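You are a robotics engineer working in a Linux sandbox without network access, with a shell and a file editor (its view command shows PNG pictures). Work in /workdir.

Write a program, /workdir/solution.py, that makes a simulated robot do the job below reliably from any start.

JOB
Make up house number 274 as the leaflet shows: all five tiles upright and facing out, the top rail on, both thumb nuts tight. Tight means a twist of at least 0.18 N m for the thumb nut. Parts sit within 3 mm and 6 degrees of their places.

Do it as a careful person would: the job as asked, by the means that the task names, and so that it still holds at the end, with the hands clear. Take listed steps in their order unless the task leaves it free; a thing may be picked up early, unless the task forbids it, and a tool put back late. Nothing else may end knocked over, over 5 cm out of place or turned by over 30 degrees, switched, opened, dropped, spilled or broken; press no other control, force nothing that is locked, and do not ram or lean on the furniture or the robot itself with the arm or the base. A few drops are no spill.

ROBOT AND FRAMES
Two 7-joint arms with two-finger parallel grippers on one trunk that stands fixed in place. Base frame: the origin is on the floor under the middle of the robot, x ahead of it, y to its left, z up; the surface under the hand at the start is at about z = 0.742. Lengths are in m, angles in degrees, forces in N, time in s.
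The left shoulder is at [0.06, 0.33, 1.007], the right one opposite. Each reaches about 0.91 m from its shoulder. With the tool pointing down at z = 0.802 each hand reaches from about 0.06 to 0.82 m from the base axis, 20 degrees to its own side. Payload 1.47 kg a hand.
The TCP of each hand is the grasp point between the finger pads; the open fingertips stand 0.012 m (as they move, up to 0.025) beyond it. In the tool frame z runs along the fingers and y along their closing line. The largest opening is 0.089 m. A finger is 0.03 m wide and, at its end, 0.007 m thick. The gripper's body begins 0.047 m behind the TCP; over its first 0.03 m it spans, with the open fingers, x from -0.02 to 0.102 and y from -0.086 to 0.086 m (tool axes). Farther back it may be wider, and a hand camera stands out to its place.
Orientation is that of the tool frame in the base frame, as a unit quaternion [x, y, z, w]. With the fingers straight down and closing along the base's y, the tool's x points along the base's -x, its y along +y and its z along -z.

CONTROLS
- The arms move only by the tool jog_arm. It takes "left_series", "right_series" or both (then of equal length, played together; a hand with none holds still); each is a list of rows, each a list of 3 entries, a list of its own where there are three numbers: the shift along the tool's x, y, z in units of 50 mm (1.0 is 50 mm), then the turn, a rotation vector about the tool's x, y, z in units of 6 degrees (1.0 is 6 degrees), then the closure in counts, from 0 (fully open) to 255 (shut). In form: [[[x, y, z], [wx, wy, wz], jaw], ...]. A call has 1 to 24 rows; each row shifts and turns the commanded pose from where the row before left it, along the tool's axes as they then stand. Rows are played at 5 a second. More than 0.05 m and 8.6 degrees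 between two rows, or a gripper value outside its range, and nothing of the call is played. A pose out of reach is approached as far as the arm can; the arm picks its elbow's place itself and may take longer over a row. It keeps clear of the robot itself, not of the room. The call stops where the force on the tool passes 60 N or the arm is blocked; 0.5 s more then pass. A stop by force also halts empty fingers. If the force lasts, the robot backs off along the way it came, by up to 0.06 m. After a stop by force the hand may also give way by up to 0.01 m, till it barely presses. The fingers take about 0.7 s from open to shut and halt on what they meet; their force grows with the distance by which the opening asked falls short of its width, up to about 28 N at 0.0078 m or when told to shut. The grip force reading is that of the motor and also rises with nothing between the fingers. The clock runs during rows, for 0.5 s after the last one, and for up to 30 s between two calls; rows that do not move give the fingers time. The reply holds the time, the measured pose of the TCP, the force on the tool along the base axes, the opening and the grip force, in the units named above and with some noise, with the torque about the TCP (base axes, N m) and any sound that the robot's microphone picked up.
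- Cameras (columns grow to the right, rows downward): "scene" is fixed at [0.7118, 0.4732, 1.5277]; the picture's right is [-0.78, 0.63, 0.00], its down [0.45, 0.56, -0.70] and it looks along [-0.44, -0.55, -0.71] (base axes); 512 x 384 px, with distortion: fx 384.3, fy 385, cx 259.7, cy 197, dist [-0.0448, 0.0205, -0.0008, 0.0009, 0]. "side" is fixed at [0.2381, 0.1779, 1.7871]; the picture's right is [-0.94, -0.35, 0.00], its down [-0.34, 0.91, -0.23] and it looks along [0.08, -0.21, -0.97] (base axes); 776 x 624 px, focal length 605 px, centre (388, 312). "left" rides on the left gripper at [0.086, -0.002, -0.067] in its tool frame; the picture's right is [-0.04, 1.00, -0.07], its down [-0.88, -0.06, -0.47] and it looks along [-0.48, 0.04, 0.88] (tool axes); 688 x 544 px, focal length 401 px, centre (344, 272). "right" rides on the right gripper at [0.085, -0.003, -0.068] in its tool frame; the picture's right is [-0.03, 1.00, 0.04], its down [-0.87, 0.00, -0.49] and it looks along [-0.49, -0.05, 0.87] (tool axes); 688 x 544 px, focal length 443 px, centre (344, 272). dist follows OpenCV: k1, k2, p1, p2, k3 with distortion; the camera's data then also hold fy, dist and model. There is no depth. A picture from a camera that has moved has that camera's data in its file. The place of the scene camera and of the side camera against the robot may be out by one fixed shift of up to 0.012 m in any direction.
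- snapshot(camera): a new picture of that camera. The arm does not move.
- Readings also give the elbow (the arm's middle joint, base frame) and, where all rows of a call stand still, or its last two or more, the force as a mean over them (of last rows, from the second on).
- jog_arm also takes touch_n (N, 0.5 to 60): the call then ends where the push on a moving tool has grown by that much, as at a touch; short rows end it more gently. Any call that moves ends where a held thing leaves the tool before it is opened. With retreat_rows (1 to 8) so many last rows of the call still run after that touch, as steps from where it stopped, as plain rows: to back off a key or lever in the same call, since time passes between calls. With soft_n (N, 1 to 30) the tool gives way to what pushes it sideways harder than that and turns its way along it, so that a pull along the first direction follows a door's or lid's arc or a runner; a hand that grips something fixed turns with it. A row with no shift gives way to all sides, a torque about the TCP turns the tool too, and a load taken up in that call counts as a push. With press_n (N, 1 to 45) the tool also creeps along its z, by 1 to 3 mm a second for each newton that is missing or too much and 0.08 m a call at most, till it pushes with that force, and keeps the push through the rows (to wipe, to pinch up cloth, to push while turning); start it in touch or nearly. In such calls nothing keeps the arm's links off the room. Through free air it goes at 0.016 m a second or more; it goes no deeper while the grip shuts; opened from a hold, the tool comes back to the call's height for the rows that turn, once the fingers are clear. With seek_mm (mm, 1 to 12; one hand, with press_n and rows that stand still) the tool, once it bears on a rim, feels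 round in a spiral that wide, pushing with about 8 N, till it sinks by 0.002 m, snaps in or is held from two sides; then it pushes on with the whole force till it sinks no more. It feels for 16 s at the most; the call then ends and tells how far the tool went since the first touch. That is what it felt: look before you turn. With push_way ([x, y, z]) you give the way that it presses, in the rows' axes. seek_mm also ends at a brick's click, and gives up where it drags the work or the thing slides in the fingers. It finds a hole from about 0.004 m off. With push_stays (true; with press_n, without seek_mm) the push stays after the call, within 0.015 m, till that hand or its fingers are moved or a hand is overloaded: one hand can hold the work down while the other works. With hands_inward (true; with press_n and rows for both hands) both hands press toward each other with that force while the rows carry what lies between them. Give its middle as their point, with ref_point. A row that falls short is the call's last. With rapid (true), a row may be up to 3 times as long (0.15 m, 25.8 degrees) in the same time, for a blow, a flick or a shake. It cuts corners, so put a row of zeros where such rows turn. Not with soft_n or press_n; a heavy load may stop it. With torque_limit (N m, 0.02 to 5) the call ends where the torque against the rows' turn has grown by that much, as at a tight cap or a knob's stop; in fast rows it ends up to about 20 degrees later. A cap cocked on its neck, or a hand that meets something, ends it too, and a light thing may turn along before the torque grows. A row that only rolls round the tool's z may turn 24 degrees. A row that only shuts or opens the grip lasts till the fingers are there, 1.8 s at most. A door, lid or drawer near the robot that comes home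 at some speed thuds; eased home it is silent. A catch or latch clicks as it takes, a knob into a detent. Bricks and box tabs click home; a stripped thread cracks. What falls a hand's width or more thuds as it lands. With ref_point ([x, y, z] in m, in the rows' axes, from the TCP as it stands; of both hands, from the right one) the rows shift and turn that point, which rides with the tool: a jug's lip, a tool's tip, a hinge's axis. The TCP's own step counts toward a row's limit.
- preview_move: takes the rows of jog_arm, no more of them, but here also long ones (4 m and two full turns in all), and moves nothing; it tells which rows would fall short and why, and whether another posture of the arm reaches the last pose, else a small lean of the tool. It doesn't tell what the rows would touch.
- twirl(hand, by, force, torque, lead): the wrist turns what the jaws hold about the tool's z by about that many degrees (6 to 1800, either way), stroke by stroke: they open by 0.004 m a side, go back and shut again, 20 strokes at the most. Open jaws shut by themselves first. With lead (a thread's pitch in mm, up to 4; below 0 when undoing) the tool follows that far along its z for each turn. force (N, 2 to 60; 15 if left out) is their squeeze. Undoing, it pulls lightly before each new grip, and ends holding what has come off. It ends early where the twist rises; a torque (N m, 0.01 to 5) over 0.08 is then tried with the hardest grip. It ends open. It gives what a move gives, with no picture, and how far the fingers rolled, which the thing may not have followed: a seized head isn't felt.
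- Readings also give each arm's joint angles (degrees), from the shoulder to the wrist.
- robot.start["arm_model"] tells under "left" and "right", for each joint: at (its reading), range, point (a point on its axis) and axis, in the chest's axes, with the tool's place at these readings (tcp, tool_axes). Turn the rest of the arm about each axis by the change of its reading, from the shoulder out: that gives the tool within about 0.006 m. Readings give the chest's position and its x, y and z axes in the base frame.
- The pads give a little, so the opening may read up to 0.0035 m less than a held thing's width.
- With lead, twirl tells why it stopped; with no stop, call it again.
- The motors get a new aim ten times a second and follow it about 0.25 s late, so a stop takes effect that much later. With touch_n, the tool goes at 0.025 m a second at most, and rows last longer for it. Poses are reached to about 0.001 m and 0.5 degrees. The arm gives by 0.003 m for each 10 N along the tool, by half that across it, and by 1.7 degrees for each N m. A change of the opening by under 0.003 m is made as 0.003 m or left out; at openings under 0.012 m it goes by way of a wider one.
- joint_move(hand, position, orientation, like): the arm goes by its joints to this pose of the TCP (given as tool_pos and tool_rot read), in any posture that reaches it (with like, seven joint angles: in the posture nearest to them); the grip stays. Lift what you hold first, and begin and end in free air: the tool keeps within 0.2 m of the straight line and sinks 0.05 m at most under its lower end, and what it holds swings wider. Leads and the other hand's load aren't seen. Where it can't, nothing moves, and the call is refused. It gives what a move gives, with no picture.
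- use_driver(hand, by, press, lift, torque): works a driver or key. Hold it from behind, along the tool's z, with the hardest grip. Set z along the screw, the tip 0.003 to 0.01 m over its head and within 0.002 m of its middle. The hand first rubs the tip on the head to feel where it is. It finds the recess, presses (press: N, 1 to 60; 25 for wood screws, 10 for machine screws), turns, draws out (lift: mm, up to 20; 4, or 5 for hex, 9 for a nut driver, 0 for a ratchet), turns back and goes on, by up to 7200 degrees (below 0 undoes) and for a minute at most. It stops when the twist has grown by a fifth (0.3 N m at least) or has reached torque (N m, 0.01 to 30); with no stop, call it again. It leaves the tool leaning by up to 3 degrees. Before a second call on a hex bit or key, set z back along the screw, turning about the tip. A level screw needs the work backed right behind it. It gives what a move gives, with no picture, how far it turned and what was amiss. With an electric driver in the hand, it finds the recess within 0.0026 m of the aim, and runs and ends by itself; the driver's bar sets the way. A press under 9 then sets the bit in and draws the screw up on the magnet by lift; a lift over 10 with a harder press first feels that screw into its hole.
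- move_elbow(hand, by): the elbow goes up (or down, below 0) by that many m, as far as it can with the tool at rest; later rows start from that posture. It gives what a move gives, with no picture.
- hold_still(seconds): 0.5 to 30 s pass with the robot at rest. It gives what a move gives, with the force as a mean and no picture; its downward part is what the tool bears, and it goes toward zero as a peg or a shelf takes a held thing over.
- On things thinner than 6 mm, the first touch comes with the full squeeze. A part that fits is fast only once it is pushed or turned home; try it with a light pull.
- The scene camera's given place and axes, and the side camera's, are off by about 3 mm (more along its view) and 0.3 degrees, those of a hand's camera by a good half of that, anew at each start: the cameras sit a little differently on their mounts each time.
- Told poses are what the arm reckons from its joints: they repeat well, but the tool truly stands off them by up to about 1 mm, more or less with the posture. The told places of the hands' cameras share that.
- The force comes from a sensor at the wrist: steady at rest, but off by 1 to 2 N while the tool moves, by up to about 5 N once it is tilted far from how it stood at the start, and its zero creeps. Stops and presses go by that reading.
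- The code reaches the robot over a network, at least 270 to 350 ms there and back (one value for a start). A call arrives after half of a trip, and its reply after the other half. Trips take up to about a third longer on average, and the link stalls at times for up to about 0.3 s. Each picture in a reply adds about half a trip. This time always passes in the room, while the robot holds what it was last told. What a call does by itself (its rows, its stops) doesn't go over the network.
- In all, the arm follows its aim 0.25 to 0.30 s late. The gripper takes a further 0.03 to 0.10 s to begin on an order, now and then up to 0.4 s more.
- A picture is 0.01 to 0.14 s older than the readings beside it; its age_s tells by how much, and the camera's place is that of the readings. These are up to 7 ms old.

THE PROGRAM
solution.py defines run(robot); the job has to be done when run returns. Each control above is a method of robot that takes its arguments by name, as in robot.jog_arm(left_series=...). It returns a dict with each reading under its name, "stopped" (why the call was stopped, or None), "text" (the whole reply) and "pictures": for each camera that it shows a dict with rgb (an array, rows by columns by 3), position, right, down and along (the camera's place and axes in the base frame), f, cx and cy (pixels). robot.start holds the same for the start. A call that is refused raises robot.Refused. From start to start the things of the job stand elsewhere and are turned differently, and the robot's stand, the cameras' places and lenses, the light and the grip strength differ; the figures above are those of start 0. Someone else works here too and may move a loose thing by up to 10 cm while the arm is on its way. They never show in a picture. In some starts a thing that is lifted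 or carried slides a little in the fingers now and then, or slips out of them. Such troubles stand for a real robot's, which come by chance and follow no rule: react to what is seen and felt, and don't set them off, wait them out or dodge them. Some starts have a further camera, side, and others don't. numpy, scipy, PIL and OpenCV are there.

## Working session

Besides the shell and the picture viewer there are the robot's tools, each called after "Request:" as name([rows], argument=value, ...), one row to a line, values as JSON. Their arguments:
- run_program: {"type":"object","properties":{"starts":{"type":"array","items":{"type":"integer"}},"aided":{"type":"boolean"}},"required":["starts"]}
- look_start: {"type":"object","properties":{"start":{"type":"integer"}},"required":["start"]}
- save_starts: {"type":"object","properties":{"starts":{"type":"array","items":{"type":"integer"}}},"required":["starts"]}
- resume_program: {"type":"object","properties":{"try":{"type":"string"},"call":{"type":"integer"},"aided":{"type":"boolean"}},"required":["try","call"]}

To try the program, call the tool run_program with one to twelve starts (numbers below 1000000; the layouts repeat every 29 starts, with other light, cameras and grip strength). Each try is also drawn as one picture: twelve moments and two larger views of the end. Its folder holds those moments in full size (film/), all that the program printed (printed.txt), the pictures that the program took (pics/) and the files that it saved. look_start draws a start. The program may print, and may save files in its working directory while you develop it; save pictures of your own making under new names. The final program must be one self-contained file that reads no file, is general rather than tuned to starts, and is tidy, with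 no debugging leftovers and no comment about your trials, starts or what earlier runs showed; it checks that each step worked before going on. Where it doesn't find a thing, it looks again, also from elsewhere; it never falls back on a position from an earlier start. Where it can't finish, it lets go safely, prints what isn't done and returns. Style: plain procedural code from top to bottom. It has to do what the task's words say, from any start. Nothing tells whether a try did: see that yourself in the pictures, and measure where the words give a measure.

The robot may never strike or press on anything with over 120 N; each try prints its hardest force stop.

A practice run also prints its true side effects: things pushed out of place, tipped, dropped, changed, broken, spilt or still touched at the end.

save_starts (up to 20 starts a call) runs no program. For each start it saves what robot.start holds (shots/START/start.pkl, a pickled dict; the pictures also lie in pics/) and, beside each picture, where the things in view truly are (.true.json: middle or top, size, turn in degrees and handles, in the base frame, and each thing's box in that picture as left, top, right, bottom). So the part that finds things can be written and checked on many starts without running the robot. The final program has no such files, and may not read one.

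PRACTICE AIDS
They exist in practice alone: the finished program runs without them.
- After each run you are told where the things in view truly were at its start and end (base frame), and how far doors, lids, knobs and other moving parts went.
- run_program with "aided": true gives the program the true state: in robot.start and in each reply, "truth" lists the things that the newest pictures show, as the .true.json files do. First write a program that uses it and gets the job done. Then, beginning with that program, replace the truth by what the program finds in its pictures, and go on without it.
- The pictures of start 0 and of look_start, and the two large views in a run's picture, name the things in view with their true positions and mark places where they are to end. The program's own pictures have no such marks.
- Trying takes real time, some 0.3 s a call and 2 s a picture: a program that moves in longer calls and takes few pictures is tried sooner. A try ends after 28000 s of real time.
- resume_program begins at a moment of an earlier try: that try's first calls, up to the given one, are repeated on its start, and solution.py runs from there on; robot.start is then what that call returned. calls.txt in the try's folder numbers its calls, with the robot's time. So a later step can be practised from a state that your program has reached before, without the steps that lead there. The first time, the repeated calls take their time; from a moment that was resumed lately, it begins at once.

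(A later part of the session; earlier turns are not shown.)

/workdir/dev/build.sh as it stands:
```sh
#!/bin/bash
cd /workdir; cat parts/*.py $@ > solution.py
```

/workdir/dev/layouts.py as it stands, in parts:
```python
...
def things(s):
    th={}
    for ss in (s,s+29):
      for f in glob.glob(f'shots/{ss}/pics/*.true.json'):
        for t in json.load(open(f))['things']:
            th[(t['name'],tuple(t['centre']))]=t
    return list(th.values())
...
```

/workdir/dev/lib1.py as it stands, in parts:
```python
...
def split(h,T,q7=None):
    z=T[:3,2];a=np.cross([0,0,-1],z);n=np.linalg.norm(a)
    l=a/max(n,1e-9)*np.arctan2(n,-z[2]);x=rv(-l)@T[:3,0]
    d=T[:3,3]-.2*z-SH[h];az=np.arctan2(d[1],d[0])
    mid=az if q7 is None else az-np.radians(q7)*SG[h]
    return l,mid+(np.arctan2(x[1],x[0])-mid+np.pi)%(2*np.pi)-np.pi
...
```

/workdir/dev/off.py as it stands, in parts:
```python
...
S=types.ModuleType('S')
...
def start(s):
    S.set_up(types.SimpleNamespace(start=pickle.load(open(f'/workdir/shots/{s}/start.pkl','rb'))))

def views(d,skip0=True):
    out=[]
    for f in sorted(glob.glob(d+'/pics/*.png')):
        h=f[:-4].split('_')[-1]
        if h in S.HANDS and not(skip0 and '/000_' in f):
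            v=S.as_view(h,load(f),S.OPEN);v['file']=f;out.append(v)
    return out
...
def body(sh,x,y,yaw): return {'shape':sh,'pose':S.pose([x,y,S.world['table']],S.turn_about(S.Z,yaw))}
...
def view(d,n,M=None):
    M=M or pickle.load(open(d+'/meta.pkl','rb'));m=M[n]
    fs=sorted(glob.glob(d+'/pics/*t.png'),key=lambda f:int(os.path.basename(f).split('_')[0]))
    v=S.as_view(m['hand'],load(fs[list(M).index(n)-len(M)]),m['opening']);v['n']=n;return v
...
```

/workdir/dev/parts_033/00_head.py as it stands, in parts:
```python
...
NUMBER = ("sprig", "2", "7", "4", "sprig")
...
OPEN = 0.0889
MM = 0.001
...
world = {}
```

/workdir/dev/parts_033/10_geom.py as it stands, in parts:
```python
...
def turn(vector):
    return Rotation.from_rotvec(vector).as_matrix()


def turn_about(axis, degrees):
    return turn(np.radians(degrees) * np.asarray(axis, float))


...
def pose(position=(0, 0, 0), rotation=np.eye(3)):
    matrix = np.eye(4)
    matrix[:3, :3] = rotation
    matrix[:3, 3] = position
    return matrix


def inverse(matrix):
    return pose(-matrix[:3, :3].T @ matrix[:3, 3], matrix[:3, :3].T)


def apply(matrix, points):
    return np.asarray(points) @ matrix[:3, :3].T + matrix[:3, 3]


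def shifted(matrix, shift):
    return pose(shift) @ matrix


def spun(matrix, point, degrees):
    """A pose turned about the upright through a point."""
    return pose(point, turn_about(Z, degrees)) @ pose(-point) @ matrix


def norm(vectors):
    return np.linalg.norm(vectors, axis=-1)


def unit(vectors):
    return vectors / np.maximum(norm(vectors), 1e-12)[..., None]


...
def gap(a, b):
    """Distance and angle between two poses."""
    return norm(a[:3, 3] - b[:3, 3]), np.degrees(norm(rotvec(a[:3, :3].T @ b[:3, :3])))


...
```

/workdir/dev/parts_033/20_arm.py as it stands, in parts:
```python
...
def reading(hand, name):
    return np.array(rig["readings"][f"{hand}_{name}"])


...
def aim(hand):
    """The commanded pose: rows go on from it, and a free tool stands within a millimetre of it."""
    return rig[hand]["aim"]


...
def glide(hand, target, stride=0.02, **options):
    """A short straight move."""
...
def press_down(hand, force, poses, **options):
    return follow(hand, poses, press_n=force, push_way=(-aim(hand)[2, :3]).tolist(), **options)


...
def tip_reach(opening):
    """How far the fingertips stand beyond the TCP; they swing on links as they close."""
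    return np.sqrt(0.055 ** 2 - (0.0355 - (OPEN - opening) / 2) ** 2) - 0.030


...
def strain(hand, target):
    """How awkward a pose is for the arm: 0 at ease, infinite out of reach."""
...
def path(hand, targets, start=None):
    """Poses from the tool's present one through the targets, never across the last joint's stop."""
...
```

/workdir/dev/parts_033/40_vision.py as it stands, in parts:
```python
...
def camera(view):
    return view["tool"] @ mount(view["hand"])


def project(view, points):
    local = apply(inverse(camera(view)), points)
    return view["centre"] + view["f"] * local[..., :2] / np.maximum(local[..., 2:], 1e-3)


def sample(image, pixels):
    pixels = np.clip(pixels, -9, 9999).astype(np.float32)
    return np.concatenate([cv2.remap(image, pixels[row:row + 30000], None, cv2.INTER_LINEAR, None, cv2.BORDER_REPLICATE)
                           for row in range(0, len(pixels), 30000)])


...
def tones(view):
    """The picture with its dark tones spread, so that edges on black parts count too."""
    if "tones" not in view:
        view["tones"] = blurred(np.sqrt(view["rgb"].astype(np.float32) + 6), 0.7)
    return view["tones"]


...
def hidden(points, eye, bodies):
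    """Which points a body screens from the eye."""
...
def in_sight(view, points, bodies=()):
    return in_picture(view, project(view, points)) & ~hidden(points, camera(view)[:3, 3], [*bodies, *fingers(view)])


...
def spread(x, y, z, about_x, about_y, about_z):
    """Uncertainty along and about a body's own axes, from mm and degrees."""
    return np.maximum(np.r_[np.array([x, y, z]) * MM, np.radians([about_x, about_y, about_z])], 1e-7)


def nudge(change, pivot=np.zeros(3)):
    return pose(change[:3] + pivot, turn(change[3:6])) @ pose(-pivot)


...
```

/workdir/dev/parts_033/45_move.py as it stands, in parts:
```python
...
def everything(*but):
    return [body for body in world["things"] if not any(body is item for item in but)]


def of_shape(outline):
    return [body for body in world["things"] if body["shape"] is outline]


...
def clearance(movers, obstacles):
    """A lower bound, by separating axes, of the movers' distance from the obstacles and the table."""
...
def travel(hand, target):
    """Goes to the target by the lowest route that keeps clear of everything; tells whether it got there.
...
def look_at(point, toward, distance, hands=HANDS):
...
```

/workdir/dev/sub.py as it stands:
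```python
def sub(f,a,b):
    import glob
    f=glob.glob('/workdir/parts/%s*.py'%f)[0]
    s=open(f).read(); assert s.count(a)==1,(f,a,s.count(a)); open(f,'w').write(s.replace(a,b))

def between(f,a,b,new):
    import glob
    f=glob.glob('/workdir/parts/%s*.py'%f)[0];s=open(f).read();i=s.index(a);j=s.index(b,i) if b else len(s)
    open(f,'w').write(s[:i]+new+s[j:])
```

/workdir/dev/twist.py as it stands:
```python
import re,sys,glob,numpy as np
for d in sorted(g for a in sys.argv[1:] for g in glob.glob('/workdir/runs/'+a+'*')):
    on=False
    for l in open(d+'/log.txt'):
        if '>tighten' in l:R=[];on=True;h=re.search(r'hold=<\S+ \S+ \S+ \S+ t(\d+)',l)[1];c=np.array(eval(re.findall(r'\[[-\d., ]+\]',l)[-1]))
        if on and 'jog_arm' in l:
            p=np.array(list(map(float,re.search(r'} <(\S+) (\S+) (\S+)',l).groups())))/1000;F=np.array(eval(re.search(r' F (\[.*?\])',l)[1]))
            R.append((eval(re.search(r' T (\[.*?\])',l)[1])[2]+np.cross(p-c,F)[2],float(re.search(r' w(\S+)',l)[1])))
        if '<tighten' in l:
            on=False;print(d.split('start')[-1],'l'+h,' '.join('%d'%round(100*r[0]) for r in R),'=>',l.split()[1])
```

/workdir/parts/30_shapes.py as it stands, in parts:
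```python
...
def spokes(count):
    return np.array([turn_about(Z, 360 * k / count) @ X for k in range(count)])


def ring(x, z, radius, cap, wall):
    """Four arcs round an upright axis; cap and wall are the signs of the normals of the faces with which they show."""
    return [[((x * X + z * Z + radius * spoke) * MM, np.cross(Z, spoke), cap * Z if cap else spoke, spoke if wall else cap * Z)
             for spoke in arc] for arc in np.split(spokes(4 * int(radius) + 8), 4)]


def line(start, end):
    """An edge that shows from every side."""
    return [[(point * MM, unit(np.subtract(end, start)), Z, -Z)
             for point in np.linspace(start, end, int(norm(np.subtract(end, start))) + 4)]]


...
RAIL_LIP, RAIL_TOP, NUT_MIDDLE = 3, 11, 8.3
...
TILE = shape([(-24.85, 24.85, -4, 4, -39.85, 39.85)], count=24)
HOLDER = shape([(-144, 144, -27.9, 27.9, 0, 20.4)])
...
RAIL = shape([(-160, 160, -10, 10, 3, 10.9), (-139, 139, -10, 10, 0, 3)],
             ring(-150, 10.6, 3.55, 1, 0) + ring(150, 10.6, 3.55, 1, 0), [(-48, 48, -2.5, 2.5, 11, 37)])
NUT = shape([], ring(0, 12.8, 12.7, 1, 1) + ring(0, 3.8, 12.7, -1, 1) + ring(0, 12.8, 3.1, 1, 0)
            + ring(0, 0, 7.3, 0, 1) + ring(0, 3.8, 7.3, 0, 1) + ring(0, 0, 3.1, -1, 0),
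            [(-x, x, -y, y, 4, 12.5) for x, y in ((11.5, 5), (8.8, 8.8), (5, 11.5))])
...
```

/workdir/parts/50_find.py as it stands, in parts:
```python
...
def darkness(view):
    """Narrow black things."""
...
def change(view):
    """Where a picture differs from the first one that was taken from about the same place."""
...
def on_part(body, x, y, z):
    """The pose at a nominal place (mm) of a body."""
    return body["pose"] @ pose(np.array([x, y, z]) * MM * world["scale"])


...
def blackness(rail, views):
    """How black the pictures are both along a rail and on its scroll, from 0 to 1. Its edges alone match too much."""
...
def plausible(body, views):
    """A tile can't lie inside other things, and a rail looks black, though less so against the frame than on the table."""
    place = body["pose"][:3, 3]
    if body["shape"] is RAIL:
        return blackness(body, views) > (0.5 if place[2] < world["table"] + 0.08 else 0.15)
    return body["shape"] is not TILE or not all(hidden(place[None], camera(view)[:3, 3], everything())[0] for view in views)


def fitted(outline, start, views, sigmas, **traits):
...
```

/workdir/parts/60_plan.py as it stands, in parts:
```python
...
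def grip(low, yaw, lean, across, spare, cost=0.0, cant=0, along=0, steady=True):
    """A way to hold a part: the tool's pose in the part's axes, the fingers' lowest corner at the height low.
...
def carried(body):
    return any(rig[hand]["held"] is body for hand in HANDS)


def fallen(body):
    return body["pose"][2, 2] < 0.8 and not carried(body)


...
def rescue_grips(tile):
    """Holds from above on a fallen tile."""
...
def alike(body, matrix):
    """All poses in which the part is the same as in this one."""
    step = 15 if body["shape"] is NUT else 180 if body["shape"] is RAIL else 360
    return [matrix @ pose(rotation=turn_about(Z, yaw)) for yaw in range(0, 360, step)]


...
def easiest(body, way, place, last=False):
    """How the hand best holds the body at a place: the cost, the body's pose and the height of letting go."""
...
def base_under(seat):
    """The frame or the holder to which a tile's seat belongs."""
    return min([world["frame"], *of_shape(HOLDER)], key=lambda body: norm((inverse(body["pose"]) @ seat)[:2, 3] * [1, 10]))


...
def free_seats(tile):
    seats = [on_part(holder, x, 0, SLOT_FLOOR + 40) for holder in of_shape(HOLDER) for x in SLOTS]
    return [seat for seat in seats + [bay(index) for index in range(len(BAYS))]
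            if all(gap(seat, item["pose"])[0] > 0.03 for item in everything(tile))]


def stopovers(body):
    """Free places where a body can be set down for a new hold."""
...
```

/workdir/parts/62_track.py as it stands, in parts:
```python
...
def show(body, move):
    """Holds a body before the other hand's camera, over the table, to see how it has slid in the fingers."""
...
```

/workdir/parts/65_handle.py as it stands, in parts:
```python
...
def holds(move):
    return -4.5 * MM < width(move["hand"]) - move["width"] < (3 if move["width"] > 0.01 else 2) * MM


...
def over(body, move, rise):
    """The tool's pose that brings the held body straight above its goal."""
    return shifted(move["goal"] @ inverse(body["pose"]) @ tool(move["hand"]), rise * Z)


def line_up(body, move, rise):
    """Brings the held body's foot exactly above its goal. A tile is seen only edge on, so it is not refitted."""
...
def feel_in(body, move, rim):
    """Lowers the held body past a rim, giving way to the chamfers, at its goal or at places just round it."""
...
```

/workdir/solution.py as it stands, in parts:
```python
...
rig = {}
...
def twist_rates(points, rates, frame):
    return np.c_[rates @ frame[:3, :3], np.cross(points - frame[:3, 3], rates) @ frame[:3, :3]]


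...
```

```bash
cd /workdir; cp -r parts dev/parts_034; python3 - <<'P'
import sys;sys.path.insert(0,'dev')
from sub import sub,between
between('30','def ring(','def line(','''def ring(x, z, radius, cap, wall):
    """Four arcs round an upright axis; cap and wall are the signs of the normals of the faces with which they show."""
    middle = x * X + z * Z
    return [[((middle + radius * spoke) * MM, np.cross(Z, spoke), cap * Z if cap else spoke, spoke if wall else cap * Z)
             for spoke in arc] for arc in np.split(spokes(4 * int(radius) + 8), 4)]


''')
sub('30','''for side in (-1, 1) for x, z in ((3, 32)''','''for side in (-1, 1)
               for x, z in ((3, 32)''')
between('30','# The ways in which a dropped','LEAFLET_LEAN = ','''# The ways in which a dropped part may rest: the patch that it covers, its origin's height and its turn from upright.
TILE.update(yaws=range(0, 180, 22),
            restings=[((80, 50, 10), 4, np.array([Z, X, Y])), ((80, 16, 30), 25, turn_about(Y, 90)),
                      ((50, 16, 50), 44, np.eye(3))])
RAIL.update(yaws=(0, 180),
            restings=[((320, 20, 15), 0, np.eye(3)), ((320, 14, 18), 10, turn_about(X, 90))])
NUT.update(yaws=range(0, 360, 45),
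           restings=[((24, 24, 12), 0, np.eye(3)), ((24, 14, 18), 12.5, turn_about(X, 90)),
                     ((24, 24, 9), 12.8, turn_about(X, 180))])
''')
sub('40','''            points = (local * body.get("scale", world["scale"]) - pivot) @ turns + pivot + (draws * sigmas)[:, None, :3]
''','''            arms = local * body.get("scale", world["scale"]) - pivot
            points = arms @ turns + pivot + (draws * sigmas)[:, None, :3]
''')
sub('40','''    line = pixels[:, None] + steps''','''    across = pixels[:, None] + steps''')
sub('40','sample(tones(view), line + k','sample(tones(view), across + k')
sub('40','''def nudge(change, pivot=np.zeros(3)):
    return pose(change[:3] + pivot, turn(change[3:6])) @ pose(-pivot)''','''def nudge(step, pivot=np.zeros(3)):
    """A shift and a turn about a pivot, given as six numbers."""
    return pose(step[:3] + pivot, turn(step[3:])) @ pose(-pivot)''')
sub('40','''    offsets = steps[2:-2][best[1]] + np.clip(0.25 * (before - after) / np.minimum(before - 2 * middle + after, -1e-6), -1, 1)
''','''    curvature = np.minimum(before - 2 * middle + after, -1e-6)
    offsets = steps[2:-2][best[1]] + np.clip(0.25 * (before - after) / curvature, -1, 1)
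''')
sub('50','length, width, height = np','length, breadth, height = np')
sub('50','[length / 2, width / 2]','[length / 2, breadth / 2]')
sub('50','0.7 * width + 0.005','0.7 * breadth + 0.005')
sub('50','    plan = total /','    from_above = total /')
sub('50','cv2.filter2D(plan,','cv2.filter2D(from_above,')
sub('50','''        values = [value for view in views for value in sample(darkness(view), project(view, points)[None])[0, in_sight(view, points)]]
''','''        values = [value for view in views
                  for value in sample(darkness(view), project(view, points)[None])[0, in_sight(view, points)]]
''')
between('50','def plausible(','def fitted(','''def plausible(body, views):
    """A tile can't lie inside other things. A rail looks black, though less so on the frame than on the table."""
    place = body["pose"][:3, 3]
    if body["shape"] is TILE:
        return not all(hidden(place[None], camera(view)[:3, 3], everything())[0] for view in views)
    return body["shape"] is not RAIL or blackness(body, views) > (0.5 if place[2] < world["table"] + 0.08 else 0.15)


''')
sub('50','''            votes.append(green - blue > 0.2 and red > green - 0.1 and red - logs[-1, 0] > 0.1 and logs[:-1, 0].std() < 0.2)
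''','''            yellow = green - blue > 0.2 and red > green - 0.1
            votes.append(yellow and red - logs[-1, 0] > 0.1 and logs[:-1, 0].std() < 0.2)
''')
sub('57','''                views.append(look_at(on_part(body, 0, 0, height)[:3, 3], unit(side * body["pose"][:3, 1] + Z), distance))
''','''                toward = unit(side * body["pose"][:3, 1] + Z)
                views.append(look_at(on_part(body, 0, 0, height)[:3, 3], toward, distance))
''')
sub('60','''    A hold that is not steady only serves to get a part out of a tight spot. Its pinch is where the pads bear (tool axes).
''','''    A hold that is not steady only serves to get a part out of a tight spot.
    Its pinch is the point (tool axes) on which the pads bear.
''')
sub('60','''    tip = np.array([along + 11 * np.sin(2 * slant), 0, low * world["scale"] + 15 * abs(np.sin(slant)) + 0.3 * abs(cant)])
''','''    height = low * world["scale"] + 15 * abs(np.sin(slant)) + 0.3 * abs(cant)
    tip = np.array([along + 11 * np.sin(2 * slant), 0, height])
''')
sub('60','''    line, tips = way["hold"][:3, 1], apply(way["hold"], tip_reach(way["width"]) * Z)
    return dict(way, hold=nudge(np.r_[0, 0, 0, np.cross(line, np.round(line))], tips) @ way["hold"])''','''    closing, pinch = way["hold"][:3, 1], apply(way["hold"], way["pinch"])
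    return dict(way, hold=nudge(np.r_[0, 0, 0, np.cross(closing, np.round(closing))], pinch) @ way["hold"])''')
between('60','def rescue_grips(','    if body["shape"] is TILE:\n        return [grip(low + up','''def rebased(way, rotation, middle=0):
    """A hold carried round a fallen part, about a point so many mm up its axis."""
    return dict(way, hold=pose(middle * MM * world["scale"] * Z, rotation) @ way["hold"], steady=False)


def fallen_tile_grips(tile):
    """Holds from above on a tile that lies flat or stands on an edge."""
    ways = []
    for base in [base for base in Rotation.create_group("O").as_matrix() if tile["pose"][2, :3] @ base[:, 2] > 0.55]:
        length, across, height = np.abs(base.T) @ (50, 8, 80)
        spare = min(10, OPEN / MM - across * world["scale"])
        for lean, side, depth in itertools.product((-20, 0, 20, 40), (-1, 0, 1), (6, 14) if height < 10 else (12, 20)):
            cost, along = across / 20 + 20 / depth, side * max(length / 2 - 20, 0)
            ways.append(rebased(grip(height / 2 - depth, 0, lean, across, spare, cost, 0, along), base))
    return ways


def fallen_nut_grips(nut):
    """Holds from above on a nut that lies on its head or stands on its rim."""
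    turns, low = ((180,), -2.5) if nut["pose"][2, 2] < -0.7 else ((90, -90), -6)
    return [rebased(grip(low, 0, lean, 25, 10, along=along), turn_about(Y, angle), NUT_MIDDLE)
            for angle in turns for lean in range(-30, 61, 15) for along in (-4, 4)]


def fallen_rail_grips():
    """Holds from above on a rail that lies on its side: deep ones beside the scroll, or shallow ones."""
    return [rebased(grip(low, 0, lean, RAIL_TOP, 9, cost, cant, along), turn_about(X, side), RAIL_TOP / 2)
            for side in (90, -90) for lean in (-15, 15, 45) for cant in range(-24, 25, 12)
            for low, cost, spots in ((-7, 0, (-105, -72, 72, 105)), (3, 12, (-72, -25, 25, 72))) for along in spots]


def grips(body):
    if fallen(body) and body["shape"] is RAIL:
        return fallen_rail_grips()
    if fallen(body):
        return fallen_tile_grips(body) if body["shape"] is TILE else fallen_nut_grips(body)
''')
sub('60','''    return min([world["frame"], *of_shape(HOLDER)], key=lambda body: norm((inverse(body["pose"]) @ seat)[:2, 3] * [1, 10]))
''','''    bases = [world["frame"], *of_shape(HOLDER)]
    return min(bases, key=lambda base: norm((inverse(base["pose"]) @ seat)[:2, 3] * [1, 10]))
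''')
sub('60','''    return [place for place in places if clearance([dict(body, pose=shifted(place, 0.009 * Z))], everything(body)) > 0.008]
''','''    return [place for place in places
            if clearance([dict(body, pose=shifted(place, 0.009 * Z))], everything(body)) > 0.008]
''')
sub('60','''            cost = sum(strain(hand, place @ hold) for hand, hold in both.items()) + (swing / 25) ** 2 + (place[1, 3] / 0.1) ** 2
''','''            cost = sum(strain(hand, place @ hold) for hand, hold in both.items())
            cost += (swing / 25) ** 2 + (place[1, 3] / 0.1) ** 2
''')
sub('60','''    """How a hold ends at best. A fallen nut is tipped; other fallen parts go to the other hand, so that leg has no goal."""''','''    """How a hold ends at best. A fallen nut is tipped; other fallen parts go to the other hand, with no goal."""''')
sub('62','''    """Looks from the front, if need be from several sides, whether a part is on its seat; a tile must show its face there."""''','''    """Looks from the front, if need be from several sides, whether a part is on its seat; a tile must show its face."""''')
sub('62','''        found += [fitted(TILE, seat, views, spread(1, 1, 1, 1, 0, 1), holder=base_under(seat)) for seat in free_seats(body)]''','''        found += [fitted(TILE, seat, views, spread(1, 1, 1, 1, 0, 1), holder=base_under(seat))
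                  for seat in free_seats(body)]''')
sub('62','''    """Of a pose's twins, the one that agrees with what shows of a tile's face and is nearest to the body's last pose."""''','''    """Of a pose's twins, the one that agrees with what shows of a tile's face and is nearest to its last pose."""''')
sub('62','''            stranger = min(of_shape(TILE), key=lambda tile: (tile.get("face", name) != name, gap(tile["pose"], matrix)[0]))''','''            stranger = min(of_shape(TILE),
                           key=lambda tile: (tile.get("face", name) != name, gap(tile["pose"], matrix)[0]))''')
sub('65','''    if not (travel(hand, over(rail, move, tips + 0.022)) and line_up(rail, move, tips + 0.016) and feel_in(rail, move, tips)):
''','''    arrived = travel(hand, over(rail, move, tips + 0.022)) and line_up(rail, move, tips + 0.016)
    if not (arrived and feel_in(rail, move, tips)):
''')
sub('65','''        press_down(hand, 4, [spun(aim(hand), nut["pose"][:3, 3], -angle) for angle in range(5, 61, 5)], torque_limit=0.25)
        caught = glide(hand, shifted(aim(hand), 0.013 * Z), 0.001, touch_n=7) or reading(hand, "contact_force")[2] < free - 2
        if caught and holds(move):
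''','''        first_turn = [spun(aim(hand), nut["pose"][:3, 3], -angle) for angle in range(5, 61, 5)]
        press_down(hand, 4, first_turn, torque_limit=0.25)
        held_back = glide(hand, shifted(aim(hand), 0.013 * Z), 0.001, touch_n=7)
        if (held_back or reading(hand, "contact_force")[2] < free - 2) and holds(move):
''')
sub('65','''    _, place, _ = min([(np.inf, None, 0)] + [easiest(body, move, place) for place in stopovers(body)], key=lambda option: option[0])
''','''    options = [easiest(body, move, place) for place in stopovers(body)]
    _, place, _ = min(options, key=lambda option: option[0], default=(np.inf, None, 0))
''')
sub('65','''    """Takes a body to its seat, by way of other places or the other hand where one hold won't do, and anew after a mishap."""''','''    """Takes a body to its seat, if need be by way of other places or the other hand, and anew after a mishap."""''')
sub('70','''    tiles = [tile for tile in of_shape(TILE) if tile.get("face") == NUMBER[index] and tile["holder"] is not world["frame"]]
''','''    tiles = [tile for tile in of_shape(TILE)
             if tile.get("face") == NUMBER[index] and tile["holder"] is not world["frame"]]
''')
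P
awk 'length>120{print FILENAME":"FNR": "$0}' parts/*.py; grep -n "nudge(" parts/*.py | cut -c1-150
(OMP_NUM_THREADS=1 timeout 400 python3 dev/mock2.py 1 2>&1 | tail -2 &  OMP_NUM_THREADS=1 timeout 400 python3 dev/mock2.py 4 2>&1 | tail -2; wait); (python3 dev/t38.py 421 & python3 dev/t25.py 3; wait)
```

```text
parts/40_vision.py:243:                                        twist_rates(points, rates, body["pose"]), -twist_rates(points, rates, view["tool"])]
parts/60_plan.py:83:             grip(low, 0, lean, across, 6, cost, cant, along, False) for lean in (-15, 15, 45) for cant in range(-24, 25, 6)
parts/40_vision.py:127:def nudge(step, pivot=np.zeros(3)):
parts/40_vision.py:165:        body["pose"] = start @ nudge(mean * sigmas, pivot)
parts/40_vision.py:203:            body["pose"] = body["pose"] @ nudge(np.linalg.solve(matrix, pull), pivot)
parts/40_vision.py:252:                rig[hand]["trim"] = rig[hand]["trim"] @ nudge(step[slot])
parts/40_vision.py:254:                body["pose"] = shifted(body["pose"] @ nudge(step[slot]), step[1] * Z)
parts/40_vision.py:256:                view["tool"] = view["tool"] @ nudge(step[slot])
parts/50_find.py:176:            rival = fitted(outline, trial["pose"] @ nudge(random.normal(0, sigmas)), views, sigmas)
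parts/60_plan.py:31:    return dict(way, hold=nudge(np.r_[0, 0, 0, np.cross(closing, np.round(closing))], pinch) @ way["hold"])
parts/62_track.py:114:    return [matrix] + [matrix @ nudge(np.r_[0, 0, 0, np.pi * axis], middle) for axis in axes]
Done: the five tiles and the rail are in place, and both nuts are tight.
{'set_tile': 5, 'is_home': 8, 'set_rail': 1, 'set_nut': 2, 'run_down': 2, 'clear_away': 1}
Done: the five tiles and the rail are in place, and both nuts are tight.
{'set_tile': 6, 'is_home': 8, 'show': 1, 'set_rail': 1, 'set_aside': 1, 'set_on_table': 1, 'set_nut': 2, 'run_down': 2, 'clear_away': 1}
3 180 r c31 l-29>59 cant0 1s | 90 l c15 l14>-34 cant0 2s | 90 l c17 l14>-34 cant8 2s
421 y-64 | r c29 x30 w11 lean14 cant0 pass 8s | l c16 x-20 w19 lean14 cant0 last 3s
```

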